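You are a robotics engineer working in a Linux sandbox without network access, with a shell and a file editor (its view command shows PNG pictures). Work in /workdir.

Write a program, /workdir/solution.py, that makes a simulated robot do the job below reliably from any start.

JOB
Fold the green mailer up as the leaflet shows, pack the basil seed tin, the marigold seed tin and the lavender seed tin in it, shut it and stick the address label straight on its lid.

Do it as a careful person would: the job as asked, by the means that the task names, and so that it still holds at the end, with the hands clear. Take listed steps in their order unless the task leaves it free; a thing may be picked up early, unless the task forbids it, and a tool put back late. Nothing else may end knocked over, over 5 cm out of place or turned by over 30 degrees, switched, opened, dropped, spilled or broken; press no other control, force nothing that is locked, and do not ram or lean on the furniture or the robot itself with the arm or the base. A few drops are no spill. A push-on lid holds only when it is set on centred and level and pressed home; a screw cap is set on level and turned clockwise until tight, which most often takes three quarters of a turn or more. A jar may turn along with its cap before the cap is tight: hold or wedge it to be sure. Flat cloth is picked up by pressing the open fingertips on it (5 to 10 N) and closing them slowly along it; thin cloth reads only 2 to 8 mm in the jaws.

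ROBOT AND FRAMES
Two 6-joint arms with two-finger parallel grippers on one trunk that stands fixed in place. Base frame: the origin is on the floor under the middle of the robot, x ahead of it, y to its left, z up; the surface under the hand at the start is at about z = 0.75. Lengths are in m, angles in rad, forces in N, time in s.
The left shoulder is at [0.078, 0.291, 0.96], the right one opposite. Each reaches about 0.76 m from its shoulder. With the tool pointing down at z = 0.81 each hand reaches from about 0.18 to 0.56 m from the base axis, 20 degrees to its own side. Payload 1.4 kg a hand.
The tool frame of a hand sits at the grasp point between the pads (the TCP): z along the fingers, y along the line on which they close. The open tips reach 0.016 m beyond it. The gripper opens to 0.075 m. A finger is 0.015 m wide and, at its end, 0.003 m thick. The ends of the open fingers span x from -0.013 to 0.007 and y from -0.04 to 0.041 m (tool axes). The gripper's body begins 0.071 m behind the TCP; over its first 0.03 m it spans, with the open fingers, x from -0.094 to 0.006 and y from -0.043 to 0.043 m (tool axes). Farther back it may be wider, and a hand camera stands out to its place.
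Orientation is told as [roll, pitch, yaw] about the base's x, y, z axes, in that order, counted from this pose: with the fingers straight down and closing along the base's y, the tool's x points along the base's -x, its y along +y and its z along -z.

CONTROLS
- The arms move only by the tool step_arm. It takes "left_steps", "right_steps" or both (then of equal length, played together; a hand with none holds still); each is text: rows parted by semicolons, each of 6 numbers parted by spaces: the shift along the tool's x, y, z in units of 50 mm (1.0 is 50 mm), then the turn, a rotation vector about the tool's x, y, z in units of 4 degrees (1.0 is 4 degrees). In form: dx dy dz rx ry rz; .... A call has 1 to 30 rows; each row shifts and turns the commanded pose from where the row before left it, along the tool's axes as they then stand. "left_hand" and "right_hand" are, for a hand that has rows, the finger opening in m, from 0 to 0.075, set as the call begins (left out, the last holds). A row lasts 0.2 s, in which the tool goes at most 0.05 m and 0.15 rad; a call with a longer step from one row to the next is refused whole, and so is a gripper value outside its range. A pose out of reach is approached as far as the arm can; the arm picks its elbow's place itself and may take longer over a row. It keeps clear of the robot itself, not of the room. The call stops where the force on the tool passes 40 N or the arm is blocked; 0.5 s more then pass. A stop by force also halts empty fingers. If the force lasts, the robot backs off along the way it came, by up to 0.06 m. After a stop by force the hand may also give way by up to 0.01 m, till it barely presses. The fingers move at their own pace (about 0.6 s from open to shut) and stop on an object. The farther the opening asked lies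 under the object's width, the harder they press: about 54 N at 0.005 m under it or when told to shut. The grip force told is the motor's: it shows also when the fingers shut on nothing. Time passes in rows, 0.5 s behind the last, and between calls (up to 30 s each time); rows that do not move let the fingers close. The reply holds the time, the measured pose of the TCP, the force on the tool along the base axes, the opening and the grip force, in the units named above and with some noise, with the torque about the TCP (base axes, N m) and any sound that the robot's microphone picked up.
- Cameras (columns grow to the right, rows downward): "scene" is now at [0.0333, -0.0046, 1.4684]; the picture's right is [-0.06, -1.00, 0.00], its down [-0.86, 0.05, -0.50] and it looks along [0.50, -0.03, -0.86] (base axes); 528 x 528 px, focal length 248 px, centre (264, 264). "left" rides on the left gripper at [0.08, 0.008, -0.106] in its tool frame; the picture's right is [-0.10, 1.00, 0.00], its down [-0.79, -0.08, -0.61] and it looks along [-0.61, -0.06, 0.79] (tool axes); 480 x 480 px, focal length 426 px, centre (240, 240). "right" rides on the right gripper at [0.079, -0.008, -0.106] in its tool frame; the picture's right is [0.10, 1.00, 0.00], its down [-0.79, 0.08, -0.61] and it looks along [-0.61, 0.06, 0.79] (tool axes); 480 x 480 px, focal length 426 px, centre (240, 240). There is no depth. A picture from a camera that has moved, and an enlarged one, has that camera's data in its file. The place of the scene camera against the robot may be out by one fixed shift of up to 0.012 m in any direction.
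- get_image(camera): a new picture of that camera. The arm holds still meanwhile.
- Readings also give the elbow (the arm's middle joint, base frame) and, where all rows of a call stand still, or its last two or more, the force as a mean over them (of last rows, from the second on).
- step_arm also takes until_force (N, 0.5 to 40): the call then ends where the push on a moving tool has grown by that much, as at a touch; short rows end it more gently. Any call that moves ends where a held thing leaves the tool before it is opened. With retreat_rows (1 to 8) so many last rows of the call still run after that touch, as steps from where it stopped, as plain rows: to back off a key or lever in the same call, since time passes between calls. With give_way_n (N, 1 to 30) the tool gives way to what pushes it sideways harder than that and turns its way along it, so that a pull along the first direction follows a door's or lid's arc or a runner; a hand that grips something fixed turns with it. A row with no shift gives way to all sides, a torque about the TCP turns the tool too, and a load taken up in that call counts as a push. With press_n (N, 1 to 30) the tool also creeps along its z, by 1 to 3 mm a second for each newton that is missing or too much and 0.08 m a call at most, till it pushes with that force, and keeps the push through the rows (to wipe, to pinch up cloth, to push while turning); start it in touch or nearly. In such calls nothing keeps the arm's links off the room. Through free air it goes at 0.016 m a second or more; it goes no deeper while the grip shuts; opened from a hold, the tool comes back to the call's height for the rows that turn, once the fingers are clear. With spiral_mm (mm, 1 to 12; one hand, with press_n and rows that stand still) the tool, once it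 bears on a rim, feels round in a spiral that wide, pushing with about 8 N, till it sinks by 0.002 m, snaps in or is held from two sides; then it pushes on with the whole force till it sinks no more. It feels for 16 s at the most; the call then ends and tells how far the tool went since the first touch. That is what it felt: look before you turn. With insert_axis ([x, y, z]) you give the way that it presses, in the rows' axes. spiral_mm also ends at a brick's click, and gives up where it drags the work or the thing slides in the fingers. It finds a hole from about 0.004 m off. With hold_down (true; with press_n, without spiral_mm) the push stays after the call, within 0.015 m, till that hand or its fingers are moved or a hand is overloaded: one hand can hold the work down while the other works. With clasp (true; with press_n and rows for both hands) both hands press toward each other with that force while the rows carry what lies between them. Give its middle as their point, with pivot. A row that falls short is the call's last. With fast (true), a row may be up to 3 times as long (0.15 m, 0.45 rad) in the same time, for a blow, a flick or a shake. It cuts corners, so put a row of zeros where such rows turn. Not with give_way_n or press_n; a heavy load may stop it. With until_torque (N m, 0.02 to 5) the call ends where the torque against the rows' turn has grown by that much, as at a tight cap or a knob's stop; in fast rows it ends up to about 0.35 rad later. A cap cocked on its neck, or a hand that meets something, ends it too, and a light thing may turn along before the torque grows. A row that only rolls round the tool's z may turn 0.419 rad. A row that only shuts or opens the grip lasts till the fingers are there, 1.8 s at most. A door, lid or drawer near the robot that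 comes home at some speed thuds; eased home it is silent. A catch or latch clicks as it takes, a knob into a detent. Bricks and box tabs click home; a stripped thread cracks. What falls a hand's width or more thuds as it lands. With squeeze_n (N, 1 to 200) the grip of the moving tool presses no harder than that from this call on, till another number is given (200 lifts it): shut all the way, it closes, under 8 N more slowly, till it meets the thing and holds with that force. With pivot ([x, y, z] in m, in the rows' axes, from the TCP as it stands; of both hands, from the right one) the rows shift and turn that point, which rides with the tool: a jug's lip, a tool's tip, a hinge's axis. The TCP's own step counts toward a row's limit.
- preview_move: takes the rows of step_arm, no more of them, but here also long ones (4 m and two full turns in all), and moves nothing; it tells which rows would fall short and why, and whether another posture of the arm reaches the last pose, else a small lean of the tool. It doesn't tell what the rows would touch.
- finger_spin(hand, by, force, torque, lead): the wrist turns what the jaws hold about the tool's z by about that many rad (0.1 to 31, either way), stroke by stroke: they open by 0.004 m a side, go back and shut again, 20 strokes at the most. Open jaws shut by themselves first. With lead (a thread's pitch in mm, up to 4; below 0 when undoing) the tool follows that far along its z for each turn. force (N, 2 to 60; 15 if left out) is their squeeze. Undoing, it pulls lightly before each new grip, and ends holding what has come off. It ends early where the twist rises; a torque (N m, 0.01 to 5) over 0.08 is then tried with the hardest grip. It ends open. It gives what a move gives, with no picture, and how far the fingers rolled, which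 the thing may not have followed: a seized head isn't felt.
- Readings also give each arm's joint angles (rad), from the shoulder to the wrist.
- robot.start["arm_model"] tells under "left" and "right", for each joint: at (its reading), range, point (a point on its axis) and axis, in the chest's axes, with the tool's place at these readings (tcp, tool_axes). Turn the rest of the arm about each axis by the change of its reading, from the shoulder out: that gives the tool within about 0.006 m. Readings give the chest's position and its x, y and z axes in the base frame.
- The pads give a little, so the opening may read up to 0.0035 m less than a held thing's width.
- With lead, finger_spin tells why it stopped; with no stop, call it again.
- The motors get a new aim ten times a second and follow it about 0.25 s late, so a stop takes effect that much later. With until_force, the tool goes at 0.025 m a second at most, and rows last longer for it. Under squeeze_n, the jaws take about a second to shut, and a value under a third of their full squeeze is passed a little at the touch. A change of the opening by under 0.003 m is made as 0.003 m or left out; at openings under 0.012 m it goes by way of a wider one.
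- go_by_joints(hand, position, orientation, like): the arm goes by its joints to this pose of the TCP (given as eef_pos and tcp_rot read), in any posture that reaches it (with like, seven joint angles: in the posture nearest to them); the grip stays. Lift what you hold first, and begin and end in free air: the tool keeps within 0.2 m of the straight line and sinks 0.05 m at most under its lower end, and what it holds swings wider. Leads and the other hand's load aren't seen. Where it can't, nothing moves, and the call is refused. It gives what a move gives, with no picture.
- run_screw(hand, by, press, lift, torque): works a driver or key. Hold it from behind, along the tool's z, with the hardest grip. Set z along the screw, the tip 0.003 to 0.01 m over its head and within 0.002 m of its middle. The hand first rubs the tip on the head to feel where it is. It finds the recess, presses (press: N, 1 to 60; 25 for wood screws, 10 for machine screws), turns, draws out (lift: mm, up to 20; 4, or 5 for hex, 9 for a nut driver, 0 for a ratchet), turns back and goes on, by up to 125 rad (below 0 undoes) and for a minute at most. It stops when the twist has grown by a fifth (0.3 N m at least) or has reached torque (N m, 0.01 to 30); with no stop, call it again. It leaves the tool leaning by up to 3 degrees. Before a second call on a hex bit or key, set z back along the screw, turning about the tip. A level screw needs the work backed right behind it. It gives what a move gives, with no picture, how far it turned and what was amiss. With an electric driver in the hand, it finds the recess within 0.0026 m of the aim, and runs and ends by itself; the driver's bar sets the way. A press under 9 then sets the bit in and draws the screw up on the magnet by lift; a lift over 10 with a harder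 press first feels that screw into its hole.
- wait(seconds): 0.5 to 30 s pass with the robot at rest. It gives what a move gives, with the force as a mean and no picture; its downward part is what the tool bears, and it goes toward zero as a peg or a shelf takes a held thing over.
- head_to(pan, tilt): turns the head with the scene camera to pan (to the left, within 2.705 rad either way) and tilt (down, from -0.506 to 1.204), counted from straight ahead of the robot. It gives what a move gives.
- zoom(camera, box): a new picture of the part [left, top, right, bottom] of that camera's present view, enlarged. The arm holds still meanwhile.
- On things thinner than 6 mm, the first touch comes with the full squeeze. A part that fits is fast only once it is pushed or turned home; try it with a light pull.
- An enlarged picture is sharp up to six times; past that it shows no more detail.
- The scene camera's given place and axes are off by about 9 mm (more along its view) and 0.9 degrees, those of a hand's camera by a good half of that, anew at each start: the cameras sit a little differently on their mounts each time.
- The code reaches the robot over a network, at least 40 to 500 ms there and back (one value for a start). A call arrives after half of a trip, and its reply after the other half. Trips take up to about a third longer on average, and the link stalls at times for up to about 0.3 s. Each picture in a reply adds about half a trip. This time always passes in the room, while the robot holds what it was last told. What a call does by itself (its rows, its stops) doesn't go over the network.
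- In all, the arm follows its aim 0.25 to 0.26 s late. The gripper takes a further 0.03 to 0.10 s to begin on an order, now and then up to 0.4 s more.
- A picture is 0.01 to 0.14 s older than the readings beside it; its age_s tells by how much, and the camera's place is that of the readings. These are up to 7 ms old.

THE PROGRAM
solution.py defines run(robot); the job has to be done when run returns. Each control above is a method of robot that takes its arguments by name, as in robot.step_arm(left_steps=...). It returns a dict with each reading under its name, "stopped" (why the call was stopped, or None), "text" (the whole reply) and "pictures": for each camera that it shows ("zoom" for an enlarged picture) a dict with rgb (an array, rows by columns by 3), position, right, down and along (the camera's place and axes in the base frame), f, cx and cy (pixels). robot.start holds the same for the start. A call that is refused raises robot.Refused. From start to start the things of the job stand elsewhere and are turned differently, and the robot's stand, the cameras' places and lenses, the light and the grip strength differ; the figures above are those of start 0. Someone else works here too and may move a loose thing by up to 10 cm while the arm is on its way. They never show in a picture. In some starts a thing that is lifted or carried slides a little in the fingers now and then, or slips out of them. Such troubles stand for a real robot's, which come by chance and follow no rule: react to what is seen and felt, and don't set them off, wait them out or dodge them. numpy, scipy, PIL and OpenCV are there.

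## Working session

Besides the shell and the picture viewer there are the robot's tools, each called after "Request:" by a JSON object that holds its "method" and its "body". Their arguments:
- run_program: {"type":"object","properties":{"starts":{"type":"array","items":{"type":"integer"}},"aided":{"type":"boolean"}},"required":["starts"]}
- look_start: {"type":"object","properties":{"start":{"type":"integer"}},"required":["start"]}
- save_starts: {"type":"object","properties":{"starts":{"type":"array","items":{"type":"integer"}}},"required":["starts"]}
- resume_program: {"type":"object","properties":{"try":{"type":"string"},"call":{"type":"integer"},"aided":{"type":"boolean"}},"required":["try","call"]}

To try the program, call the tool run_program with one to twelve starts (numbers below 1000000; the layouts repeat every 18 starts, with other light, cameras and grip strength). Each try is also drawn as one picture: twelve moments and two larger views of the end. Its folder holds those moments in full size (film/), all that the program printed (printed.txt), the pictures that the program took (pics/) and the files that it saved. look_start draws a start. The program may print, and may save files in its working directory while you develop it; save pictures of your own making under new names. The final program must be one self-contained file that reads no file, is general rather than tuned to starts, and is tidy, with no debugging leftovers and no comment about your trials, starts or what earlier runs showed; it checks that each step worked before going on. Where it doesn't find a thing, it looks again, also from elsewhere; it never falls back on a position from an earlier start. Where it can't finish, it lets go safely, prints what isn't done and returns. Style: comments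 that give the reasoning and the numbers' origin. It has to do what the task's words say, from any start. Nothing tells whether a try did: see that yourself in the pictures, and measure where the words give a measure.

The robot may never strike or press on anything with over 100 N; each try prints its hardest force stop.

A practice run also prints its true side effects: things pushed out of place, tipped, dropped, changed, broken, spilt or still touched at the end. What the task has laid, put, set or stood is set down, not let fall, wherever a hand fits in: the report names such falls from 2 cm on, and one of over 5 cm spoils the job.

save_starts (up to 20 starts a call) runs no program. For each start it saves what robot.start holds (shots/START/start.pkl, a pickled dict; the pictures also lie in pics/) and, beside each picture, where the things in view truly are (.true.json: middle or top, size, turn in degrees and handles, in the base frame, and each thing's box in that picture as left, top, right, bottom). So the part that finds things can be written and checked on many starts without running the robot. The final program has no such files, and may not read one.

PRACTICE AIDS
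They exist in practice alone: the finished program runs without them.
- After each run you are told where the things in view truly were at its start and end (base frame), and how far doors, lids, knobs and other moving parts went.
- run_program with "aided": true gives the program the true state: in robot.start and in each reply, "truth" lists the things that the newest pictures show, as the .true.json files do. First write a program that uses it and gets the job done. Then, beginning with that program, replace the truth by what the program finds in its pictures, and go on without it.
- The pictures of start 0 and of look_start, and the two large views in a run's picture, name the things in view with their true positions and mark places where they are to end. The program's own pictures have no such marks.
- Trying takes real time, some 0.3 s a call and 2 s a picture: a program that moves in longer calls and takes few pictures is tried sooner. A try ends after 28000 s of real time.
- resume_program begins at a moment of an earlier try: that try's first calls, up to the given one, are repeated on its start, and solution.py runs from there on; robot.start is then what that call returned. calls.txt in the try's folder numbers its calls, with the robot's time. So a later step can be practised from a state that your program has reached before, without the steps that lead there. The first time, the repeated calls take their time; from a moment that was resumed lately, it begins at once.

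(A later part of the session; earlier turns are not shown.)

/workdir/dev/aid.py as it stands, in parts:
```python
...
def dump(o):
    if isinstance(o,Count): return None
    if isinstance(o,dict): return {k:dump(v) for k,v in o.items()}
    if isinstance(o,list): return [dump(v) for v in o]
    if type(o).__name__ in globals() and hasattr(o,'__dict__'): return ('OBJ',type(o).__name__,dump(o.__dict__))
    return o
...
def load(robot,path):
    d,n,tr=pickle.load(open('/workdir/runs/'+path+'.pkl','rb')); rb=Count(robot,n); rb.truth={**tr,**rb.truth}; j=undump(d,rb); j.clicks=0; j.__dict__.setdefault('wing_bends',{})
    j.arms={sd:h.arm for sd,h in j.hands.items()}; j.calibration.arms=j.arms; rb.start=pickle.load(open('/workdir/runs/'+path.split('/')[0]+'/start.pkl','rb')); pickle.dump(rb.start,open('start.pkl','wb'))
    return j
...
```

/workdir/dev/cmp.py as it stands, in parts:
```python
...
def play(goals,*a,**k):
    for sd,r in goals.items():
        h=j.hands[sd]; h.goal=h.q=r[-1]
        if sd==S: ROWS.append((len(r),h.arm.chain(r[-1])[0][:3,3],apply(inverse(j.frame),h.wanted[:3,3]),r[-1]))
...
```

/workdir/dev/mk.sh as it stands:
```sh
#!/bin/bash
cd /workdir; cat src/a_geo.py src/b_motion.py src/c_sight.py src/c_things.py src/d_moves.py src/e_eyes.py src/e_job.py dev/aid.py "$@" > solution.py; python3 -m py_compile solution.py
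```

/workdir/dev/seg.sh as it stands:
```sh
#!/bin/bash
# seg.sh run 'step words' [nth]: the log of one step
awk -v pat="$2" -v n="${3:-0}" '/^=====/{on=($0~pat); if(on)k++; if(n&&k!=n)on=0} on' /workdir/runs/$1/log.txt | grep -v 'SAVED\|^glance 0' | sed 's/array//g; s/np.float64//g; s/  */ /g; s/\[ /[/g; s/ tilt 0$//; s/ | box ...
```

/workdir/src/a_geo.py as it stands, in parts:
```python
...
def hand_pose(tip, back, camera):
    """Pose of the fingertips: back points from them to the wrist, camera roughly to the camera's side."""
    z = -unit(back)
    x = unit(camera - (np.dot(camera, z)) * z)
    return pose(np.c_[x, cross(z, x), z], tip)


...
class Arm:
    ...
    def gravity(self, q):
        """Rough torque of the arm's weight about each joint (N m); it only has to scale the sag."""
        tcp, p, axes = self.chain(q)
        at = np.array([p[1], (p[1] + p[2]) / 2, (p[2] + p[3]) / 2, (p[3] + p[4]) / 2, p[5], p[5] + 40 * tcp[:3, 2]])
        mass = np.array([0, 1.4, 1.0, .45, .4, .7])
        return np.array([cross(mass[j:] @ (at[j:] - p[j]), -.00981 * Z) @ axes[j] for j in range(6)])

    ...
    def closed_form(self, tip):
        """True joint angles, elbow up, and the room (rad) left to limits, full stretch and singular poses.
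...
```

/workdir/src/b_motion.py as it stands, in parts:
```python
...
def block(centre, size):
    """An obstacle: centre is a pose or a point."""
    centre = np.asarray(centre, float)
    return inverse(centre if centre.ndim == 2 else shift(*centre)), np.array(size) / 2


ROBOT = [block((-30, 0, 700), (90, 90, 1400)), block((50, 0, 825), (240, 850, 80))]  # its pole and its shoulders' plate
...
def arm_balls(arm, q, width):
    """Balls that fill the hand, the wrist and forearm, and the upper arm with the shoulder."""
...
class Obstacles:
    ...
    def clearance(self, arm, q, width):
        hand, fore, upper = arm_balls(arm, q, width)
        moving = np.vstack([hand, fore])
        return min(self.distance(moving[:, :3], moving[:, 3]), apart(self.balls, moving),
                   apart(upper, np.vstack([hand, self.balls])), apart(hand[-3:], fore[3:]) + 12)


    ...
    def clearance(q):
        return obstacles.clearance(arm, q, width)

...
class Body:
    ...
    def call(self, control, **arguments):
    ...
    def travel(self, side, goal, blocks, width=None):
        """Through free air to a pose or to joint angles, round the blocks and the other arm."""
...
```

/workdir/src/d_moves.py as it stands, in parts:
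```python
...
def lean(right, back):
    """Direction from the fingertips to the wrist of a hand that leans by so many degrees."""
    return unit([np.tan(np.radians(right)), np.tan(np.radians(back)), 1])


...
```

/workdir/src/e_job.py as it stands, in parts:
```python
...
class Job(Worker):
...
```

```bash
cd /workdir && cat > dev/f1.py <<'E'
def run(robot):
    global SLACK
    j=Job(robot); rng=np.random.default_rng(5); out=[]; S0=SLACK.copy()
    def post(sd):
        arm=j.arms[sd]
        while True:
            tip=hand_pose((rng.uniform(280,580),-sd*rng.uniform(170,420),rng.uniform(900,950)),lean(*rng.uniform(-40,40,2)),np.array([-1,0,0])+rng.normal(size=3)*.6)
            q,room=arm.closed_form(tip)
            if room>.3:
                if Obstacles(ROBOT+[block((700,0,700),(1000,3000,300))]).clearance(arm,q,75)>30 and all((-sd*b[:,1]-b[:,3]).min()>60 for b in arm_balls(arm,q,75)[:2]): return q
    for n in range(14):
        Q={sd:post(sd) for sd in(1,-1)}; SLACK=S0
        for sd in Q: j.travel(sd,Q[sd],[block((700,0,700),(1000,3000,290)),*ROBOT])
        SLACK=S0*0; off={sd:np.zeros(6) for sd in Q}
        for k in range(8):
            d={sd:np.where(np.abs(off[sd])>.03,-np.sign(off[sd]),rng.choice([-1,1],6))*(np.array([.04,.06,.06,.05,.05,.05])) for sd in Q}; rows=[3,6][n%2]
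            before={sd:j.hands[sd].q for sd in Q}
            j.play({sd:list(np.linspace(Q[sd]+off[sd],Q[sd]+off[sd]+d[sd],rows+1)[1:]) for sd in Q})
            for sd in Q: off[sd]=off[sd]+d[sd]
            r={sd:j.hands[sd].q for sd in Q}
            if k==7: j.call('wait',seconds=2)
            for sd in Q: out.append(dict(side=sd,n=n,k=k,rows=rows,aim=j.hands[sd].goal,d=d[sd],before=before[sd],q=r[sd],late=j.hands[sd].q,g=j.arms[sd].gravity(r[sd])))
    pickle.dump(out,open('fr.pkl','wb'))
E
dev/mk.sh dev/f1.py
```

```text
(no output)
```

Request:
{"method": "run_program", "body": {"starts": [27,35,36,40], "aided": true}}

```text
start 27: the program ran to its end; ended at 327 s after 154 calls; force stops 0; side effects: none; picture: runs/083_start27/film.png
truly, at the start (base frame, m): green mailer middle [0.296, -0.103, 0.751], turned -72.0 degrees; basil seed tin middle [0.317, 0.255, 0.782], turned -85.0 degrees; green mailer inside top [0.3, -0.102, 0.752], turned -72.0 degrees; marigold seed tin middle [0.323, 0.179, 0.782], turned -85.0 degrees; lavender seed tin middle [0.393, 0.261, 0.782], turned -85.0 degrees; address label middle [0.373, -0.427, 0.825], turned -90.0 degrees; green mailer right outer wall middle [0.331, -0.209, 0.751], turned to -0.0 degrees (shut 90.0, open 0.0); green mailer front wall middle [0.222, -0.128, 0.751], turned to 0.0 degrees (shut 90.0, open 0.0); green mailer right front ear middle [0.256, -0.229, 0.751], turned to -0.0 degrees (shut 90.0, open 0.0); green mailer right wall top middle [0.339, -0.234, 0.751], turned to 0.0 degrees (shut 90.0, open 0.0); green mailer back wall middle [0.37, -0.078, 0.751], turned to -0.0 degrees (shut 90.0, open 0.0); green mailer right back ear middle [0.402, -0.18, 0.751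], turned to 0.0 degrees (shut 90.0, open 0.0); green mailer right inner wall middle [0.348, -0.26, 0.751], turned to 0.0 degrees (shut 90.0, open 0.0); tomato seed tin middle [0.399, 0.186, 0.782], turned -85.0 degrees; seed tin tray middle [0.358, 0.22, 0.765], turned -85.0 degrees; green mailer left outer wall middle [0.261, 0.002, 0.751], turned to -0.0 degrees (shut 90.0, open 0.0)
truly, at the end (base frame, m): green mailer middle [0.296, -0.103, 0.751], turned -72.0 degrees; basil seed tin middle [0.317, 0.255, 0.782], turned -85.0 degrees; green mailer inside top [0.3, -0.102, 0.752], turned -72.0 degrees; marigold seed tin middle [0.323, 0.179, 0.782], turned -85.0 degrees; lavender seed tin middle [0.393, 0.261, 0.782], turned -85.0 degrees; address label middle [0.373, -0.427, 0.825], turned -90.0 degrees; label feeder middle [0.408, -0.427, 0.787], turned -90.0 degrees; seed tin tray middle [0.358, 0.22, 0.765], turned -85.0 degrees; tomato seed tin middle [0.399, 0.186, 0.782], turned -85.0 degrees; green mailer right inner wall middle [0.348, -0.26, 0.751], turned to 0.0 degrees (shut 90.0, open 0.0); green mailer right back ear middle [0.402, -0.18, 0.751], turned to 0.0 degrees (shut 90.0, open 0.0); green mailer right wall top middle [0.339, -0.234, 0.751], turned to 0.0 degrees (shut 90.0, open 0.0); green mailer right lid wing middle [0.476, -0.144, 0.751], turned to 0.0 degrees (shut 90.0, open 0.0); green mailer right outer wall middle [0.331, -0.209, 0.751], turned to -0.0 degrees (shut 90.0, open 0.0); label roll middle [0.525, 0.4, 0.772], turned 180.0 degrees; highlighter middle [0.69, -0.405, 0.757], turned 176.0 degrees
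truly, parts that move: green mailer right outer wall turns from 90 (shut) to 0 (open) degrees: -0 at the start, -0 to -0 on the way, -0 at the end; green mailer front wall turns from 90 (shut) to 0 (open) degrees: 0 at the start, 0 to 0 on the way, 0 at the end; green mailer right front ear turns from 90 (shut) to 0 (open) degrees: -0 at the start, -0 to -0 on the way, -0 at the end; green mailer right wall top turns from 90 (shut) to 0 (open) degrees: 0 at the start, 0 to 0 on the way, 0 at the end; green mailer back wall turns from 90 (shut) to 0 (open) degrees: -0 at the start, -0 to -0 on the way, -0 at the end; green mailer right back ear turns from 90 (shut) to 0 (open) degrees: 0 at the start, 0 to 0 on the way, 0 at the end; green mailer right inner wall turns from 90 (shut) to 0 (open) degrees: 0 at the start, 0 to 0 on the way, 0 at the end; green mailer left outer wall turns from 90 (shut) to 0 (open) degrees: -0 at the start, -0 to -0 on the way, -0 at the end

start 35: the program ran to its end; ended at 310 s after 154 calls; force stops 0; side effects: none; picture: runs/083_start35/film.png
truly, at the start (base frame, m): green mailer middle [0.482, -0.14, 0.751], turned -115.0 degrees; basil seed tin middle [0.507, 0.204, 0.782], turned -86.0 degrees; green mailer inside top [0.486, -0.142, 0.752], turned -115.0 degrees; marigold seed tin middle [0.512, 0.128, 0.782], turned -86.0 degrees; lavender seed tin middle [0.583, 0.21, 0.782], turned -86.0 degrees; address label middle [0.574, -0.47, 0.825], turned -90.0 degrees; green mailer right front ear middle [0.367, -0.204, 0.751], turned to -0.0 degrees (shut 90.0, open 0.0); green mailer front wall middle [0.412, -0.107, 0.751], turned to 0.0 degrees (shut 90.0, open 0.0); green mailer right outer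 wall middle [0.435, -0.241, 0.751], turned to -0.0 degrees (shut 90.0, open 0.0); green mailer right wall top middle [0.423, -0.265, 0.751], turned to 0.0 degrees (shut 90.0, open 0.0); green mailer right inner wall middle [0.412, -0.29, 0.751], turned to 0.0 degrees (shut 90.0, open 0.0); green mailer left front ear middle [0.459, -0.011, 0.751], turned to -0.0 degrees (shut 90.0, open 0.0); green mailer right back ear middle [0.506, -0.27, 0.751], turned to 0.0 degrees (shut 90.0, open 0.0); green mailer back wall middle [0.553, -0.174, 0.751], turned to -0.0 degrees (shut 90.0, open 0.0); green mailer left outer wall middle [0.53, -0.04, 0.751], turned to -0.0 degrees (shut 90.0, open 0.0); green mailer left wall top middle [0.542, -0.015, 0.751], turned to 0.0 degrees (shut 90.0, open 0.0)
truly, at the end (base frame, m): green mailer middle [0.482, -0.14, 0.751], turned -115.0 degrees; basil seed tin middle [0.507, 0.204, 0.782], turned -86.0 degrees; green mailer inside top [0.486, -0.142, 0.752], turned -115.0 degrees; marigold seed tin middle [0.512, 0.128, 0.782], turned -86.0 degrees; lavender seed tin middle [0.583, 0.21, 0.782], turned -86.0 degrees; address label middle [0.574, -0.47, 0.825], turned -90.0 degrees; green mailer right back ear middle [0.506, -0.27, 0.751], turned to 0.0 degrees (shut 90.0, open 0.0); green mailer right inner wall middle [0.412, -0.29, 0.751], turned to 0.0 degrees (shut 90.0, open 0.0); green mailer right wall top middle [0.423, -0.265, 0.751], turned to 0.0 degrees (shut 90.0, open 0.0); green mailer right lid wing middle [0.584, -0.295, 0.751], turned to 0.0 degrees (shut 90.0, open 0.0); green mailer right outer wall middle [0.435, -0.241, 0.751], turned to -0.0 degrees (shut 90.0, open 0.0); label feeder middle [0.61, -0.47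, 0.787], turned -90.0 degrees; green mailer right front ear middle [0.367, -0.204, 0.751], turned to -0.0 degrees (shut 90.0, open 0.0); green mailer back wall middle [0.553, -0.174, 0.751], turned to -0.0 degrees (shut 90.0, open 0.0); green mailer lid middle [0.623, -0.207, 0.751], turned to -0.0 degrees (shut 90.0, open 0.0); seed tin tray middle [0.548, 0.169, 0.765], turned -86.0 degrees
truly, parts that move: green mailer right front ear turns from 90 (shut) to 0 (open) degrees: -0 at the start, -0 to -0 on the way, -0 at the end; green mailer front wall turns from 90 (shut) to 0 (open) degrees: 0 at the start, 0 to 0 on the way, 0 at the end; green mailer right outer wall turns from 90 (shut) to 0 (open) degrees: -0 at the start, -0 to -0 on the way, -0 at the end; green mailer right wall top turns from 90 (shut) to 0 (open) degrees: 0 at the start, 0 to 0 on the way, 0 at the end; green mailer right inner wall turns from 90 (shut) to 0 (open) degrees: 0 at the start, 0 to 0 on the way, 0 at the end; green mailer left front ear turns from 90 (shut) to 0 (open) degrees: -0 at the start, -0 to -0 on the way, -0 at the end; green mailer right back ear turns from 90 (shut) to 0 (open) degrees: 0 at the start, 0 to 0 on the way, 0 at the end; green mailer back wall turns from 90 (shut) to 0 (open) degrees: -0 at the start, -0 to -0 on the way, -0 at the end

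start 36: the program ran to its end; ended at 307 s after 154 calls; force stops 0; side effects: none; picture: runs/083_start36/film.png
truly, at the start (base frame, m): green mailer middle [0.395, -0.069, 0.751], turned -108.0 degrees; basil seed tin middle [0.405, 0.325, 0.782], turned -89.0 degrees; green mailer inside top [0.399, -0.07, 0.752], turned -108.0 degrees; marigold seed tin middle [0.407, 0.249, 0.782], turned -89.0 degrees; lavender seed tin middle [0.481, 0.327, 0.782], turned -89.0 degrees; address label middle [0.474, -0.37, 0.825], turned -90.0 degrees; label feeder middle [0.51, -0.37, 0.787], turned -90.0 degrees; green mailer right inner wall middle [0.344, -0.226, 0.751], turned to 0.0 degrees (shut 90.0, open 0.0); green mailer right wall top middle [0.352, -0.2, 0.751], turned to 0.0 degrees (shut 90.0, open 0.0); green mailer right outer wall middle [0.361, -0.174, 0.751], turned to -0.0 degrees (shut 90.0, open 0.0); seed tin tray middle [0.444, 0.288, 0.765], turned -89.0 degrees; green mailer right back ear middle [0.435, -0.194, 0.751], turned to 0.0 degrees (shut 90.0, open 0.0); green mailer right front ear middle [0.289, -0.146, 0.751], turned to -0.0 degrees (shut 90.0, open 0.0); tomato seed tin middle [0.483, 0.251, 0.782], turned -89.0 degrees; green mailer right lid wing middle [0.515, -0.209, 0.751], turned to 0.0 degrees (shut 90.0, open 0.0); grey mouse middle [0.4, -0.8, 0.769], turned 145.0 degrees
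truly, at the end (base frame, m): green mailer middle [0.395, -0.069, 0.751], turned -108.0 degrees; basil seed tin middle [0.405, 0.325, 0.782], turned -89.0 degrees; green mailer inside top [0.399, -0.07, 0.752], turned -108.0 degrees; marigold seed tin middle [0.407, 0.249, 0.782], turned -89.0 degrees; address label middle [0.474, -0.37, 0.825], turned -90.0 degrees; label feeder middle [0.51, -0.37, 0.787], turned -90.0 degrees; seed tin tray middle [0.444, 0.288, 0.765], turned -89.0 degrees; tomato seed tin middle [0.483, 0.251, 0.782], turned -89.0 degrees; green mailer right lid wing middle [0.515, -0.209, 0.751], turned to 0.0 degrees (shut 90.0, open 0.0); green mailer right back ear middle [0.435, -0.194, 0.751], turned to 0.0 degrees (shut 90.0, open 0.0); green mailer right inner wall middle [0.344, -0.226, 0.751], turned to 0.0 degrees (shut 90.0, open 0.0); green mailer right wall top middle [0.352, -0.2, 0.751], turned to 0.0 degrees (shut 90.0, open 0.0); green mailer right outer wall middle [0.361, -0.174, 0.751], turned to -0.0 degrees (shut 90.0, open 0.0); green mailer left inner wall middle [0.446, 0.088, 0.751], turned to 0.0 degrees (shut 90.0, open 0.0); green mailer lid middle [0.543, -0.117, 0.751], turned to -0.0 degrees (shut 90.0, open 0.0); green mailer tuck flap middle [0.614, -0.14, 0.751], turned to -0.0 degrees (shut 90.0, open 0.0)
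truly, parts that move: green mailer right inner wall turns from 90 (shut) to 0 (open) degrees: 0 at the start, 0 to 0 on the way, 0 at the end; green mailer right wall top turns from 90 (shut) to 0 (open) degrees: 0 at the start, 0 to 0 on the way, 0 at the end; green mailer right outer wall turns from 90 (shut) to 0 (open) degrees: -0 at the start, -0 to -0 on the way, -0 at the end; green mailer right back ear turns from 90 (shut) to 0 (open) degrees: 0 at the start, 0 to 0 on the way, 0 at the end; green mailer right front ear turns from 90 (shut) to 0 (open) degrees: -0 at the start, -0 to -0 on the way, -0 at the end; green mailer right lid wing turns from 90 (shut) to 0 (open) degrees: 0 at the start, 0 to 0 on the way, 0 at the end; green mailer left inner wall turns from 90 (shut) to 0 (open) degrees: 0 at the start, 0 to 0 on the way, 0 at the end; green mailer left front ear turns from 90 (shut) to 0 (open) degrees: -0 at the start, -0 to -0 on the way, -0 at the end

start 40: the program ran to its end; ended at 304 s after 154 calls; force stops 0; side effects: none; picture: runs/083_start40/film.png
truly, at the start (base frame, m): green mailer middle [0.336, -0.229, 0.751], turned -111.0 degrees; basil seed tin middle [0.356, 0.179, 0.782], turned -90.0 degrees; green mailer inside top [0.339, -0.23, 0.752], turned -111.0 degrees; marigold seed tin middle [0.356, 0.103, 0.782], turned -90.0 degrees; lavender seed tin middle [0.432, 0.18, 0.782], turned -90.0 degrees; address label middle [0.424, -0.52, 0.825], turned -90.0 degrees; green mailer right outer wall middle [0.296, -0.332, 0.751], turned to -0.0 degrees (shut 90.0, open 0.0); green mailer right wall top middle [0.286, -0.358, 0.751], turned to 0.0 degrees (shut 90.0, open 0.0); green mailer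 right back ear middle [0.369, -0.356, 0.751], turned to 0.0 degrees (shut 90.0, open 0.0); green mailer right front ear middle [0.226, -0.3, 0.751], turned to -0.0 degrees (shut 90.0, open 0.0); green mailer right inner wall middle [0.276, -0.383, 0.751], turned to 0.0 degrees (shut 90.0, open 0.0); green mailer back wall middle [0.409, -0.257, 0.751], turned to -0.0 degrees (shut 90.0, open 0.0); green mailer front wall middle [0.263, -0.201, 0.751], turned to 0.0 degrees (shut 90.0, open 0.0); green mailer right lid wing middle [0.448, -0.375, 0.751], turned to 0.0 degrees (shut 90.0, open 0.0); green mailer lid middle [0.481, -0.285, 0.751], turned to -0.0 degrees (shut 90.0, open 0.0); green mailer left outer wall middle [0.376, -0.125, 0.751], turned to -0.0 degrees (shut 90.0, open 0.0)
truly, at the end (base frame, m): green mailer middle [0.336, -0.229, 0.751], turned -111.0 degrees; basil seed tin middle [0.356, 0.179, 0.782], turned -90.0 degrees; green mailer inside top [0.339, -0.23, 0.752], turned -111.0 degrees; marigold seed tin middle [0.356, 0.103, 0.782], turned -90.0 degrees; lavender seed tin middle [0.432, 0.18, 0.782], turned -90.0 degrees; address label middle [0.424, -0.52, 0.825], turned -90.0 degrees; green mailer lid middle [0.481, -0.285, 0.751], turned to -0.0 degrees (shut 90.0, open 0.0); green mailer right lid wing middle [0.448, -0.375, 0.751], turned to 0.0 degrees (shut 90.0, open 0.0); green mailer tuck flap middle [0.55, -0.312, 0.751], turned to -0.0 degrees (shut 90.0, open 0.0); green mailer back wall middle [0.409, -0.257, 0.751], turned to -0.0 degrees (shut 90.0, open 0.0); green mailer right back ear middle [0.369, -0.356, 0.751], turned to 0.0 degrees (shut 90.0, open 0.0); green mailer left lid wing middle [0.518, -0.196, 0.751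], turned to 0.0 degrees (shut 90.0, open 0.0); seed tin tray middle [0.394, 0.142, 0.765], turned -90.0 degrees; label feeder middle [0.46, -0.52, 0.787], turned -90.0 degrees; tomato seed tin middle [0.432, 0.104, 0.782], turned -90.0 degrees; green mailer left back ear middle [0.446, -0.157, 0.751], turned to 0.0 degrees (shut 90.0, open 0.0)
truly, parts that move: green mailer right outer wall turns from 90 (shut) to 0 (open) degrees: -0 at the start, -0 to -0 on the way, -0 at the end; green mailer right wall top turns from 90 (shut) to 0 (open) degrees: 0 at the start, 0 to 0 on the way, 0 at the end; green mailer right back ear turns from 90 (shut) to 0 (open) degrees: 0 at the start, 0 to 0 on the way, 0 at the end; green mailer right front ear turns from 90 (shut) to 0 (open) degrees: -0 at the start, -0 to -0 on the way, -0 at the end; green mailer right inner wall turns from 90 (shut) to 0 (open) degrees: 0 at the start, 0 to 0 on the way, 0 at the end; green mailer back wall turns from 90 (shut) to 0 (open) degrees: -0 at the start, -0 to -0 on the way, -0 at the end; green mailer front wall turns from 90 (shut) to 0 (open) degrees: 0 at the start, 0 to 0 on the way, 0 at the end; green mailer right lid wing turns from 90 (shut) to 0 (open) degrees: 0 at the start, 0 to 0 on the way, 0 at the end
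```

```bash
cd /workdir; cat > dev/f2.py <<'E'
import pickle,numpy as np
np.set_printoptions(precision=1,suppress=True,linewidth=200)
for s in(27,35,36,40):
    D=pickle.load(open(f'runs/083_start{s}/fr.pkl','rb'))
    for sd in(1,-1):
        o=''
        for j in range(6):
            E=[d for d in D if d['side']==sd and d['k']>0]
            e=np.array([d['aim'][j]-d['q'][j] for d in E])*1000; sg=np.sign([d['d'][j] for d in E]); g=np.array([d['g'][j] for d in E])
            A=np.c_[sg,sg*np.abs(g),g,np.ones(len(g))] if j in(1,2,3,4) else np.c_[sg,np.ones(len(g))]
            c=np.linalg.lstsq(A,e,rcond=None)[0]; o+=' | q%d %s %.1f'%(j+1,c,np.std(e-A@c))
        print(s,sd,o)
print('g',np.min([d['g'] for d in D],0),np.max([d['g'] for d in D],0))
E=[d for d in D if d['side']==-1]
for n in range(14):
    F=[d for d in E if d['n']==n]; print(n,F[0]['rows'],'g %.1f'%F[0]['g'][1],[('+-'[int(d['d'][1]<0)],round((d['aim'][1]-d['q'][1])*1000)) for d in F],'late',(F[-1]['late']-F[-1]['q'])*1000)
E
python3 dev/f2.py | sed "s/'//g; s/  */ /g"
```

```text
27 1 | q1 [7. 1.1] 3.0 | q2 [ 2.8 2.1 -0.2 0.8] 3.4 | q3 [11.5 0.4 -1.6 2.7] 5.0 | q4 [9.6 6.1 0.5 1.7] 4.2 | q5 [11.1 16.2 -6.8 0.3] 2.2 | q6 [12.8 0.8] 3.0
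27 -1 | q1 [ 5.6 -1.4] 3.0 | q2 [ 6.5 1.8 -0.3 2.3] 4.3 | q3 [-3.7 3.4 -1.3 -1.2] 4.7 | q4 [8.6 9.1 0.7 2. ] 3.3 | q5 [13.7 10.3 -3.8 -0.3] 2.4 | q6 [12.5 -1.5] 3.4
35 1 | q1 [5.6 2.8] 2.7 | q2 [ 1.9 2.2 -0.1 -1.5] 3.6 | q3 [16.6 -0.4 -0.2 -4.2] 4.9 | q4 [10.9 5.7 3.4 1.3] 4.0 | q5 [ 9.9 16.1 -4.7 0.9] 2.9 | q6 [13.1 2.7] 2.9
35 -1 | q1 [ 7.1 -0.6] 2.7 | q2 [ 4.5 2.1 -0.1 1.3] 3.5 | q3 [10.2 0.8 -1.1 -1. ] 5.0 | q4 [11.5 5.8 0.6 0.9] 4.0 | q5 [10.8 11.7 -4.3 1. ] 2.3 | q6 [13.1 -2.5] 3.1
36 1 | q1 [5.8 2.3] 3.1 | q2 [ 1.4 2. -0. -2.7] 3.5 | q3 [ 8.4 1. -2.9 10.8] 5.3 | q4 [11.1 5.1 3.6 2. ] 4.3 | q5 [ 9.2 16.5 -4.5 1.8] 2.4 | q6 [13.2 2.7] 3.4
36 -1 | q1 [ 6.6 -1.4] 3.0 | q2 [ 2.6 2.1 -0.4 1.3] 3.8 | q3 [ 6.2 1.6 3.7 -25.1] 5.2 | q4 [ 9.7 6.8 -2.4 2.5] 4.1 | q5 [11.2 13.2 -3.6 -0.3] 2.4 | q6 [10.4 -2.2] 3.7
40 1 | q1 [6.4 2.5] 3.8 | q2 [ 6. 1.8 0.2 -3.7] 4.4 | q3 [11.5 0.2 -4.4 17.7] 6.8 | q4 [8.6 6. 4.6 2.4] 4.8 | q5 [11.1 14.3 -4.9 2.1] 2.9 | q6 [13.3 2.3] 3.4
40 -1 | q1 [ 5.3 -3.4] 3.5 | q2 [ 5.1 1.7 -0. 0.7] 4.8 | q3 [ 17.6 -0.6 0.6 -10.5] 5.9 | q4 [9.9 5.7 0.1 0.9] 5.2 | q5 [ 8.8 17.6 -3.5 -0.4] 2.1 | q6 [11.2 -3.7] 4.0
g [ 0. 0.7 4.4 -0.2 -0.4 -0. ] [ 0. 11.7 6.4 1.3 0.5 0. ]
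0 3 g 4.8 [(+, 4), (-, -21), (+, 12), (-, -16), (+, 18), (-, -8), (+, 9), (-, -14)] late [ 0. -0.5 -1. 8.1 2.5 -3.2]
1 6 g 4.9 [(+, 19), (-, -16), (+, 11), (-, -18), (-, -17), (+, 14), (+, 13), (-, -12)] late [-0.7 -4.7 -0.9 -3. -1.7 0.8]
2 3 g 8.5 [(-, -11), (+, 20), (-, -30), (+, 21), (+, 19), (-, -24), (-, -23), (+, 22)] late [-0.2 -0.1 -2.8 4.9 -3.6 0.7]
3 6 g 4.6 [(+, 12), (-, -7), (-, -15), (+, 7), (-, -8), (+, 13), (-, -13), (+, 13)] late [ 0.8 -0.3 1.5 -0.5 -0.3 0.6]
4 3 g 8.7 [(-, -9), (+, 20), (+, 21), (-, -23), (-, -22), (+, 26), (-, -24), (+, 16)] late [-0.3 0.7 -0.7 6.3 3. -3.1]
5 6 g 10.5 [(+, 28), (-, -23), (-, -25), (+, 17), (+, 26), (-, -27), (+, 26), (-, -26)] late [ 0.2 -2.2 -0.6 -0.4 1.6 0.3]
6 3 g 6.0 [(-, -21), (+, 15), (-, -11), (+, 14), (+, 18), (-, -8), (-, -22), (+, 18)] late [ 0.5 0.8 0.6 -3.6 -0.5 -0.9]
7 6 g 5.1 [(+, 15), (-, -11), (+, 11), (-, -10), (-, -9), (+, 13), (-, -18), (+, 21)] late [ 0.8 2.1 1. -0.5 -5.1 0.2]
8 3 g 9.4 [(+, 20), (-, -18), (+, 22), (-, -21), (-, -15), (+, 21), (-, -9), (+, 18)] late [ 0.4 -0.7 2.3 -1.9 -0.6 3.7]
9 6 g 5.1 [(+, 13), (-, -21), (-, -20), (+, 6), (-, -14), (+, 6), (+, 10), (-, -17)] late [-1.1 -1. 3.9 -5.3 -1.1 2.2]
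10 3 g 5.5 [(-, -4), (+, 27), (+, 22), (-, -9), (-, -18), (+, 21), (+, 16), (-, -13)] late [ 2.5 -3. -0.8 -3.6 4.2 4.8]
11 6 g 6.0 [(-, -14), (+, 22), (+, 22), (-, -7), (-, -10), (+, 27), (-, -9), (+, 21)] late [ 0.9 1.1 -2.9 4.2 3.3 2.7]
12 3 g 6.3 [(+, 17), (-, -10), (+, 8), (-, -12), (-, -16), (+, 17), (+, 17), (-, -10)] late [ 0.6 0. -1.5 1.1 -1.3 7.5]
13 6 g 6.1 [(-, -6), (+, 18), (+, 20), (-, -14), (-, -10), (+, 13), (+, 23), (-, -9)] late [-1. 0.6 -0.4 2.9 -3.8 -3.7]
```

```bash
cd /workdir && dev/seg.sh 082_start35 'roll over the right' | grep -v '^seen' | head -24; dev/seg.sh 082_start40 'fold up the back' | grep -v '^seen' | sed -n '1,40p' | cut -c1-140
```

```text
===== roll over the right side wall
place [419. -173. -0.] 1.00
pinched R p=[86 -31 33] lag=[-3 -1 -1] F=[0 0 3] w=1.2 | Rfe=90
stood R p=[84 -25 28] lag=[-1 0 -2] F=[1 0 8] w=1.2 | front=92
left R p=[86 -28 69] lag=[-3 3 2] F=[0 0 -1] w=30.0 | front=86
pinched R p=[84 39 37] lag=[-1 -1 -1] F=[0 -1 4] w=0.9 | Rbe=90
stood R p=[84 25 27] lag=[0 0 -1] F=[0 1 6] w=0.9 | back=92
left R p=[86 6 68] lag=[-3 1 0] F=[-1 1 -1] w=30.0 | back=79 Rbe=87
pinched R p=[143 -3 30] lag=[-1 -3 -2] F=[1 -2 2] w=1.2 | Rt=-0 Ri=86
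lifted R p=[107 -5 76] lag=[-1 -1 -2] F=[2 2 0] w=1.2 | Ro=58 Ri=48
let go R p=[119 -18 89] lag=[-4 2 1] F=[0 0 -1] w=30.0 | Ro=26 Ri=81
upright R p=[59 -6 60] lag=[-2 0 1] F=[2 1 -1] w=74.1 | Ro=87
 SAYS 596 stopped in row 3 (right hand): the held thing left the tool; the commanded pose is now the measured one
squeezed R p=[84 -8 25] lag=[-1 2 1] F=[4 -4 3] w=5.1 L p=[-31 -3 -7] lag=[7 8 10] rot=2 F=[-1 -1 22] w=0.0 | back=81 Rbe=90 Ro=91 Rt=51 Ri=128
far hold L p=[-123 -5 -1] lag=[3 2 5] F=[2 2 13] w=0.0 |
opened R p=[109 -11 36] lag=[1 -1 0] F=[-2 1 -1] w=57.6 | Rt=34
 [m1 #8]
swung R p=[81 7 47] lag=[-3 1 2] F=[-4 0 -1] w=57.6 | Rt=47
f12 R p=[83 5 37] lag=[-5 4 3] F=[-5 -3 15] w=57.9 | Rt=64 Ri=115
f20 R p=[84 0 30] lag=[-6 8 10] rot=2 F=[-5 -3 20] w=58.2 | Rt=83 Ri=97
 SAYS 628 heard: click, click
 SAYS 628 stopped in row 5 (right hand): the arm was blocked (hand on something outside); the commanded pose is now the measured one
TROUBLE a move was stopped: stopped in row 5 (right hand): the arm was blocked (hand on something outside); the commanded pose is now the measured one R p=[81 7 36] lag=[
 [m1 #9]
===== fold up the back wall
place [361. -233. 37.] 0.00 [419. -82. -86.] 1.00
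pinched R p=[-34 -57 24] lag=[-1 2 2] F=[0 0 0] w=1.3 | | box [-1 -3] 0
slid R p=[-34 -54 28] lag=[-1 0 -2] F=[0 1 2] w=1.4 | front=85 | box [5 0] 0 tilt 2
 [m0 #6]
look | front=85 Rfe=-10 Lfe=-10
===== fold up the back wall
place [415. -84. -86.] 0.87
squeezed 0.5 R p=[1 224 -4] lag=[-4 1 6] F=[-1 0 21] w=52.8 |
pried R p=[-1 200 -1] lag=[-2 22 20] rot=6 F=[-2 -2 14] w=0.0 |
pry rest R p=[-2 222 40] lag=[-1 0 3] F=[0 -1 -2] w=74.2 |
squeezed 0.9 R p=[0 228 -3] lag=[-3 -2 5] F=[-3 1 19] w=47.2 |
pried R p=[-1 224 9] lag=[-2 -3 10] F=[-2 5 14] w=40.0 | tuck=29
pry rest R p=[0 225 41] lag=[-3 -4 2] F=[-1 0 -2] w=74.3 | tuck=11
touch z=2.9 R p=[-7 247 13] lag=[2 -1 -3] F=[1 0 4] w=41.3 |
under R p=[-7 233 16] lag=[2 0 -1] F=[-1 -1 -1] w=41.3 |
 [m0 #7]
lifted R p=[-6 178 138] lag=[-1 -2 2] F=[1 1 -1] w=41.4 L p=[37 -20 -1] lag=[-2 6 6] rot=2 F=[1 -2 20] w=0.0 | back=27 lid=14 tuck=19
pinched R p=[-13 157 90] lag=[-1 3 2] F=[1 -2 2] w=1.4 | back=23 lid=29 tuck=4
felt -13.921189404970278 197.20623265044406
set R p=[-12 41 115] lag=[-1 1 -1] F=[3 3 4] w=1.3 L p=[37 -20 -1] lag=[-1 5 6] rot=2 F=[0 -1 20] w=0.0 | back=143 lid=-72 tuck=-0 Rbe=-12
back R p=[-11 117 119] lag=[-2 -2 4] F=[4 -2 0] w=1.2 | back=86 lid=-36 tuck=1 Rbe=-1
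 [m0 #8]
look | front=85 back=79 lid=-36 tuck=6 Rfe=-9 Lfe=-9
===== fold up the back wall
place [324. -264. -3.] 0.00 [419. -82. -86.] 1.00
pinched R p=[36 -56 23] lag=[-1 -1 3] F=[0 0 1] w=1.3 |
slid R p=[36 -59 26] lag=[0 2 0] F=[0 0 2] w=1.3 | front=79 | box [1 -1] -1 tilt 2
 [m1 #7]
look | front=79 back=42 lid=-38 tuck=6 Rfe=91 Rbe=86 Lfe=88 Lbe=82
===== fold up the back wall
place [417. -82. -86.] 1.00
 [m1 #8]
lifted R p=[-6 175 139] lag=[-1 1 1] F=[0 0 -2] w=40.3 L p=[37 -22 -2] lag=[-1 7 7] rot=2 F=[3 1 20] w=0.0 |
pinched R p=[-14 161 85] lag=[0 -1 6] F=[2 -2 1] w=0.0 |
TROUBLE the jaws did not get hold of the lid R p=[-14 161 85] lag=[0 -1 6] F=[2 -2 1] w=0.0 L p=[37 -22 -2] lag=[-1 7 7] rot=2 F=[2 0 21] w=
 [m1 #9]
look | front=78 back=43 lid=-38 tuck=6 Rfe=83 Rbe=86 Lfe=88 Lbe=82
===== fold up the back wall
place [413. -78. -86.] 0.81
```

```bash
cd /workdir && for s in 27 36; do dev/seg.sh 082_start$s 'wing|the tuck' | grep '^wing\|^seen\|^look\|^tuck\|=====\|^place\|^behind' | sed 's/front=[0-9]* //; s/[RL][fb]e=[0-9]* //g; s/[RL][oti]=[0-9]* \?//g; s/F=\[[^]]*\] //g; s/w=[0-9.]* //; s/rot=. //g' | cut -c1-130; done
```

```text
===== fold in the left wing
place [384. -96. -18.] 0.00 [340. -98. -6.] 1.00
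seen [340. -97. -6.] back=89 lid=-41 tuck=12 RLw=16
look | back=89 lid=-42 tuck=7 
===== fold in the left wing
place [340. -97. -6.] 1.00
behind L p=[-99 66 114] lag=[-2 -1 -3] R p=[32 55 172] lag=[0 -1 2] w=1.1 | back=92
wing L p=[-55 33 111] lag=[0 0 0] R p=[32 54 171] lag=[0 -1 2] w=1.1 | Lw=143 | box [1 -2] 2
seen [331. -97. -6.] back=89 lid=-11 tuck=6 RLw=87
look | back=91 lid=-16 tuck=8 Lw=86
===== fold in the left wing
place [331. -97. -6.] 1.00
behind L p=[-98 33 110] lag=[0 0 1] R p=[32 55 172] lag=[0 -1 2] w=1.1 |
wing L p=[-54 38 112] lag=[0 -2 -1] R p=[32 56 172] lag=[0 -2 2] w=1.1 | Lw=148
seen [323. -96. -6.] back=89 lid=-11 tuck=6 RLw=90
look | back=91 lid=-15 tuck=8 Lw=88
===== fold in the right wing
place [323. -96. -6.] 0.72
behind R p=[98 71 109] lag=[0 -1 1] L p=[-31 56 171] lag=[-1 -3 2] w=1.1 | lid=-5 tuck=5
wing R p=[57 32 107] lag=[-1 0 4] L p=[-31 56 171] lag=[-1 -2 2] w=1.1 | Rw=137
seen [317. -96. -7.] back=89 lid=-10 tuck=3 RLw=96
look | back=91 lid=-15 tuck=8 RLw=88
===== fold in the right wing
place [317. -96. -7.] 0.73
behind R p=[98 35 111] lag=[1 0 0] L p=[-31 55 171] lag=[-1 -1 2] w=1.1 |
wing R p=[50 44 116] lag=[0 -2 -5] L p=[-31 56 171] lag=[-1 -3 2] w=1.1 | lid=-5 tuck=5 Rw=161
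seen [312. -97. -7.] back=89 lid=-9 tuck=3 RLw=91
look | back=91 lid=-15 tuck=8 RLw=88
===== fold in the tuck
place [312. -97. -7.] 1.00
tuck R p=[10 140 72] lag=[1 0 -1] L p=[-74 -32 47] lag=[0 2 3] w=0.0 | back=89 lid=-82 tuck=143 
seen [312. -97. -7.] back=89 lid=-45 tuck=85 RLw=91
look | back=89 lid=-45 tuck=83 RLw=88
===== fold in the left wing
place [391. -49. -7.] 1.00
behind L p=[-101 68 113] lag=[0 -1 -2] R p=[33 62 172] lag=[-1 -9 2] w=1.0 | back=92 lid=-9 tuck=10
wing L p=[-56 33 111] lag=[0 0 0] R p=[33 63 171] lag=[-1 -9 2] w=1.0 | Lw=136 | box [1 -3] 1
seen [384. -50. -8.] back=89 lid=-12 tuck=6 RLw=79
look | back=91 lid=-18 tuck=9 Lw=79
===== fold in the left wing
place [384. -50. -8.] 1.00
behind L p=[-98 37 113] lag=[-1 -1 -2] R p=[34 65 172] lag=[-2 -11 1] w=1.0 | lid=-10 tuck=12
wing L p=[-51 44 111] lag=[1 -1 0] R p=[34 66 171] lag=[-2 -13 2] w=1.0 | Lw=148
seen [381. -50. -10.] back=89 lid=-11 tuck=7 RLw=87
look | back=91 lid=-16 tuck=10 Lw=87
===== fold in the left wing
place [381. -50. -10.] 1.00
behind L p=[-99 34 113] lag=[1 0 -2] R p=[35 59 168] lag=[-3 -6 6] w=1.0 | lid=-6 tuck=5
wing L p=[-47 43 113] lag=[-2 0 -2] R p=[35 60 168] lag=[-3 -7 6] w=1.0 | Lw=161
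seen [372. -47. -10.] back=89 lid=-12 tuck=11 RLw=103
look | back=91 lid=-15 tuck=8 Lw=96
===== fold in the right wing
place [372. -47. -10.] 0.74
behind R p=[101 67 110] lag=[-1 1 1] L p=[-32 61 172] lag=[0 -7 1] w=1.0 | lid=-6 tuck=7
wing R p=[55 33 109] lag=[1 0 2] L p=[-31 61 172] lag=[-1 -8 2] w=1.0 | Rw=136 | box [-3 -1] -1
seen [371. -46. -10.] back=89 lid=-9 tuck=4 RLw=97
look | back=91 lid=-15 tuck=8 RLw=96
===== fold in the right wing
place [371. -46. -10.] 0.89
behind R p=[102 34 108] lag=[-3 2 3] L p=[-32 57 173] lag=[0 -3 1] w=1.0 | lid=-5 tuck=5
wing R p=[49 43 111] lag=[0 -1 0] L p=[-32 58 173] lag=[0 -5 1] w=1.0 | Rw=158
seen [365. -46. -10.] back=89 lid=-12 tuck=12 RLw=96
look | back=91 lid=-15 tuck=8 RLw=96
===== fold in the tuck
place [365. -46. -10.] 0.51 [354. -44. -24.] 1.00
seen [354. -43. -24.] back=89 lid=-13 tuck=11 RLw=96
look | back=91 lid=-15 tuck=8 RLw=96
===== fold in the tuck
place [354. -43. -24.] 1.00
tuck R p=[10 141 72] lag=[0 -1 0] L p=[-73 -29 48] lag=[-1 -1 2] w=0.0 | lid=-81 tuck=142
seen [353. -43. -24.] back=89 lid=-43 tuck=84 RLw=96
look | back=90 lid=-44 tuck=82 RLw=96
```

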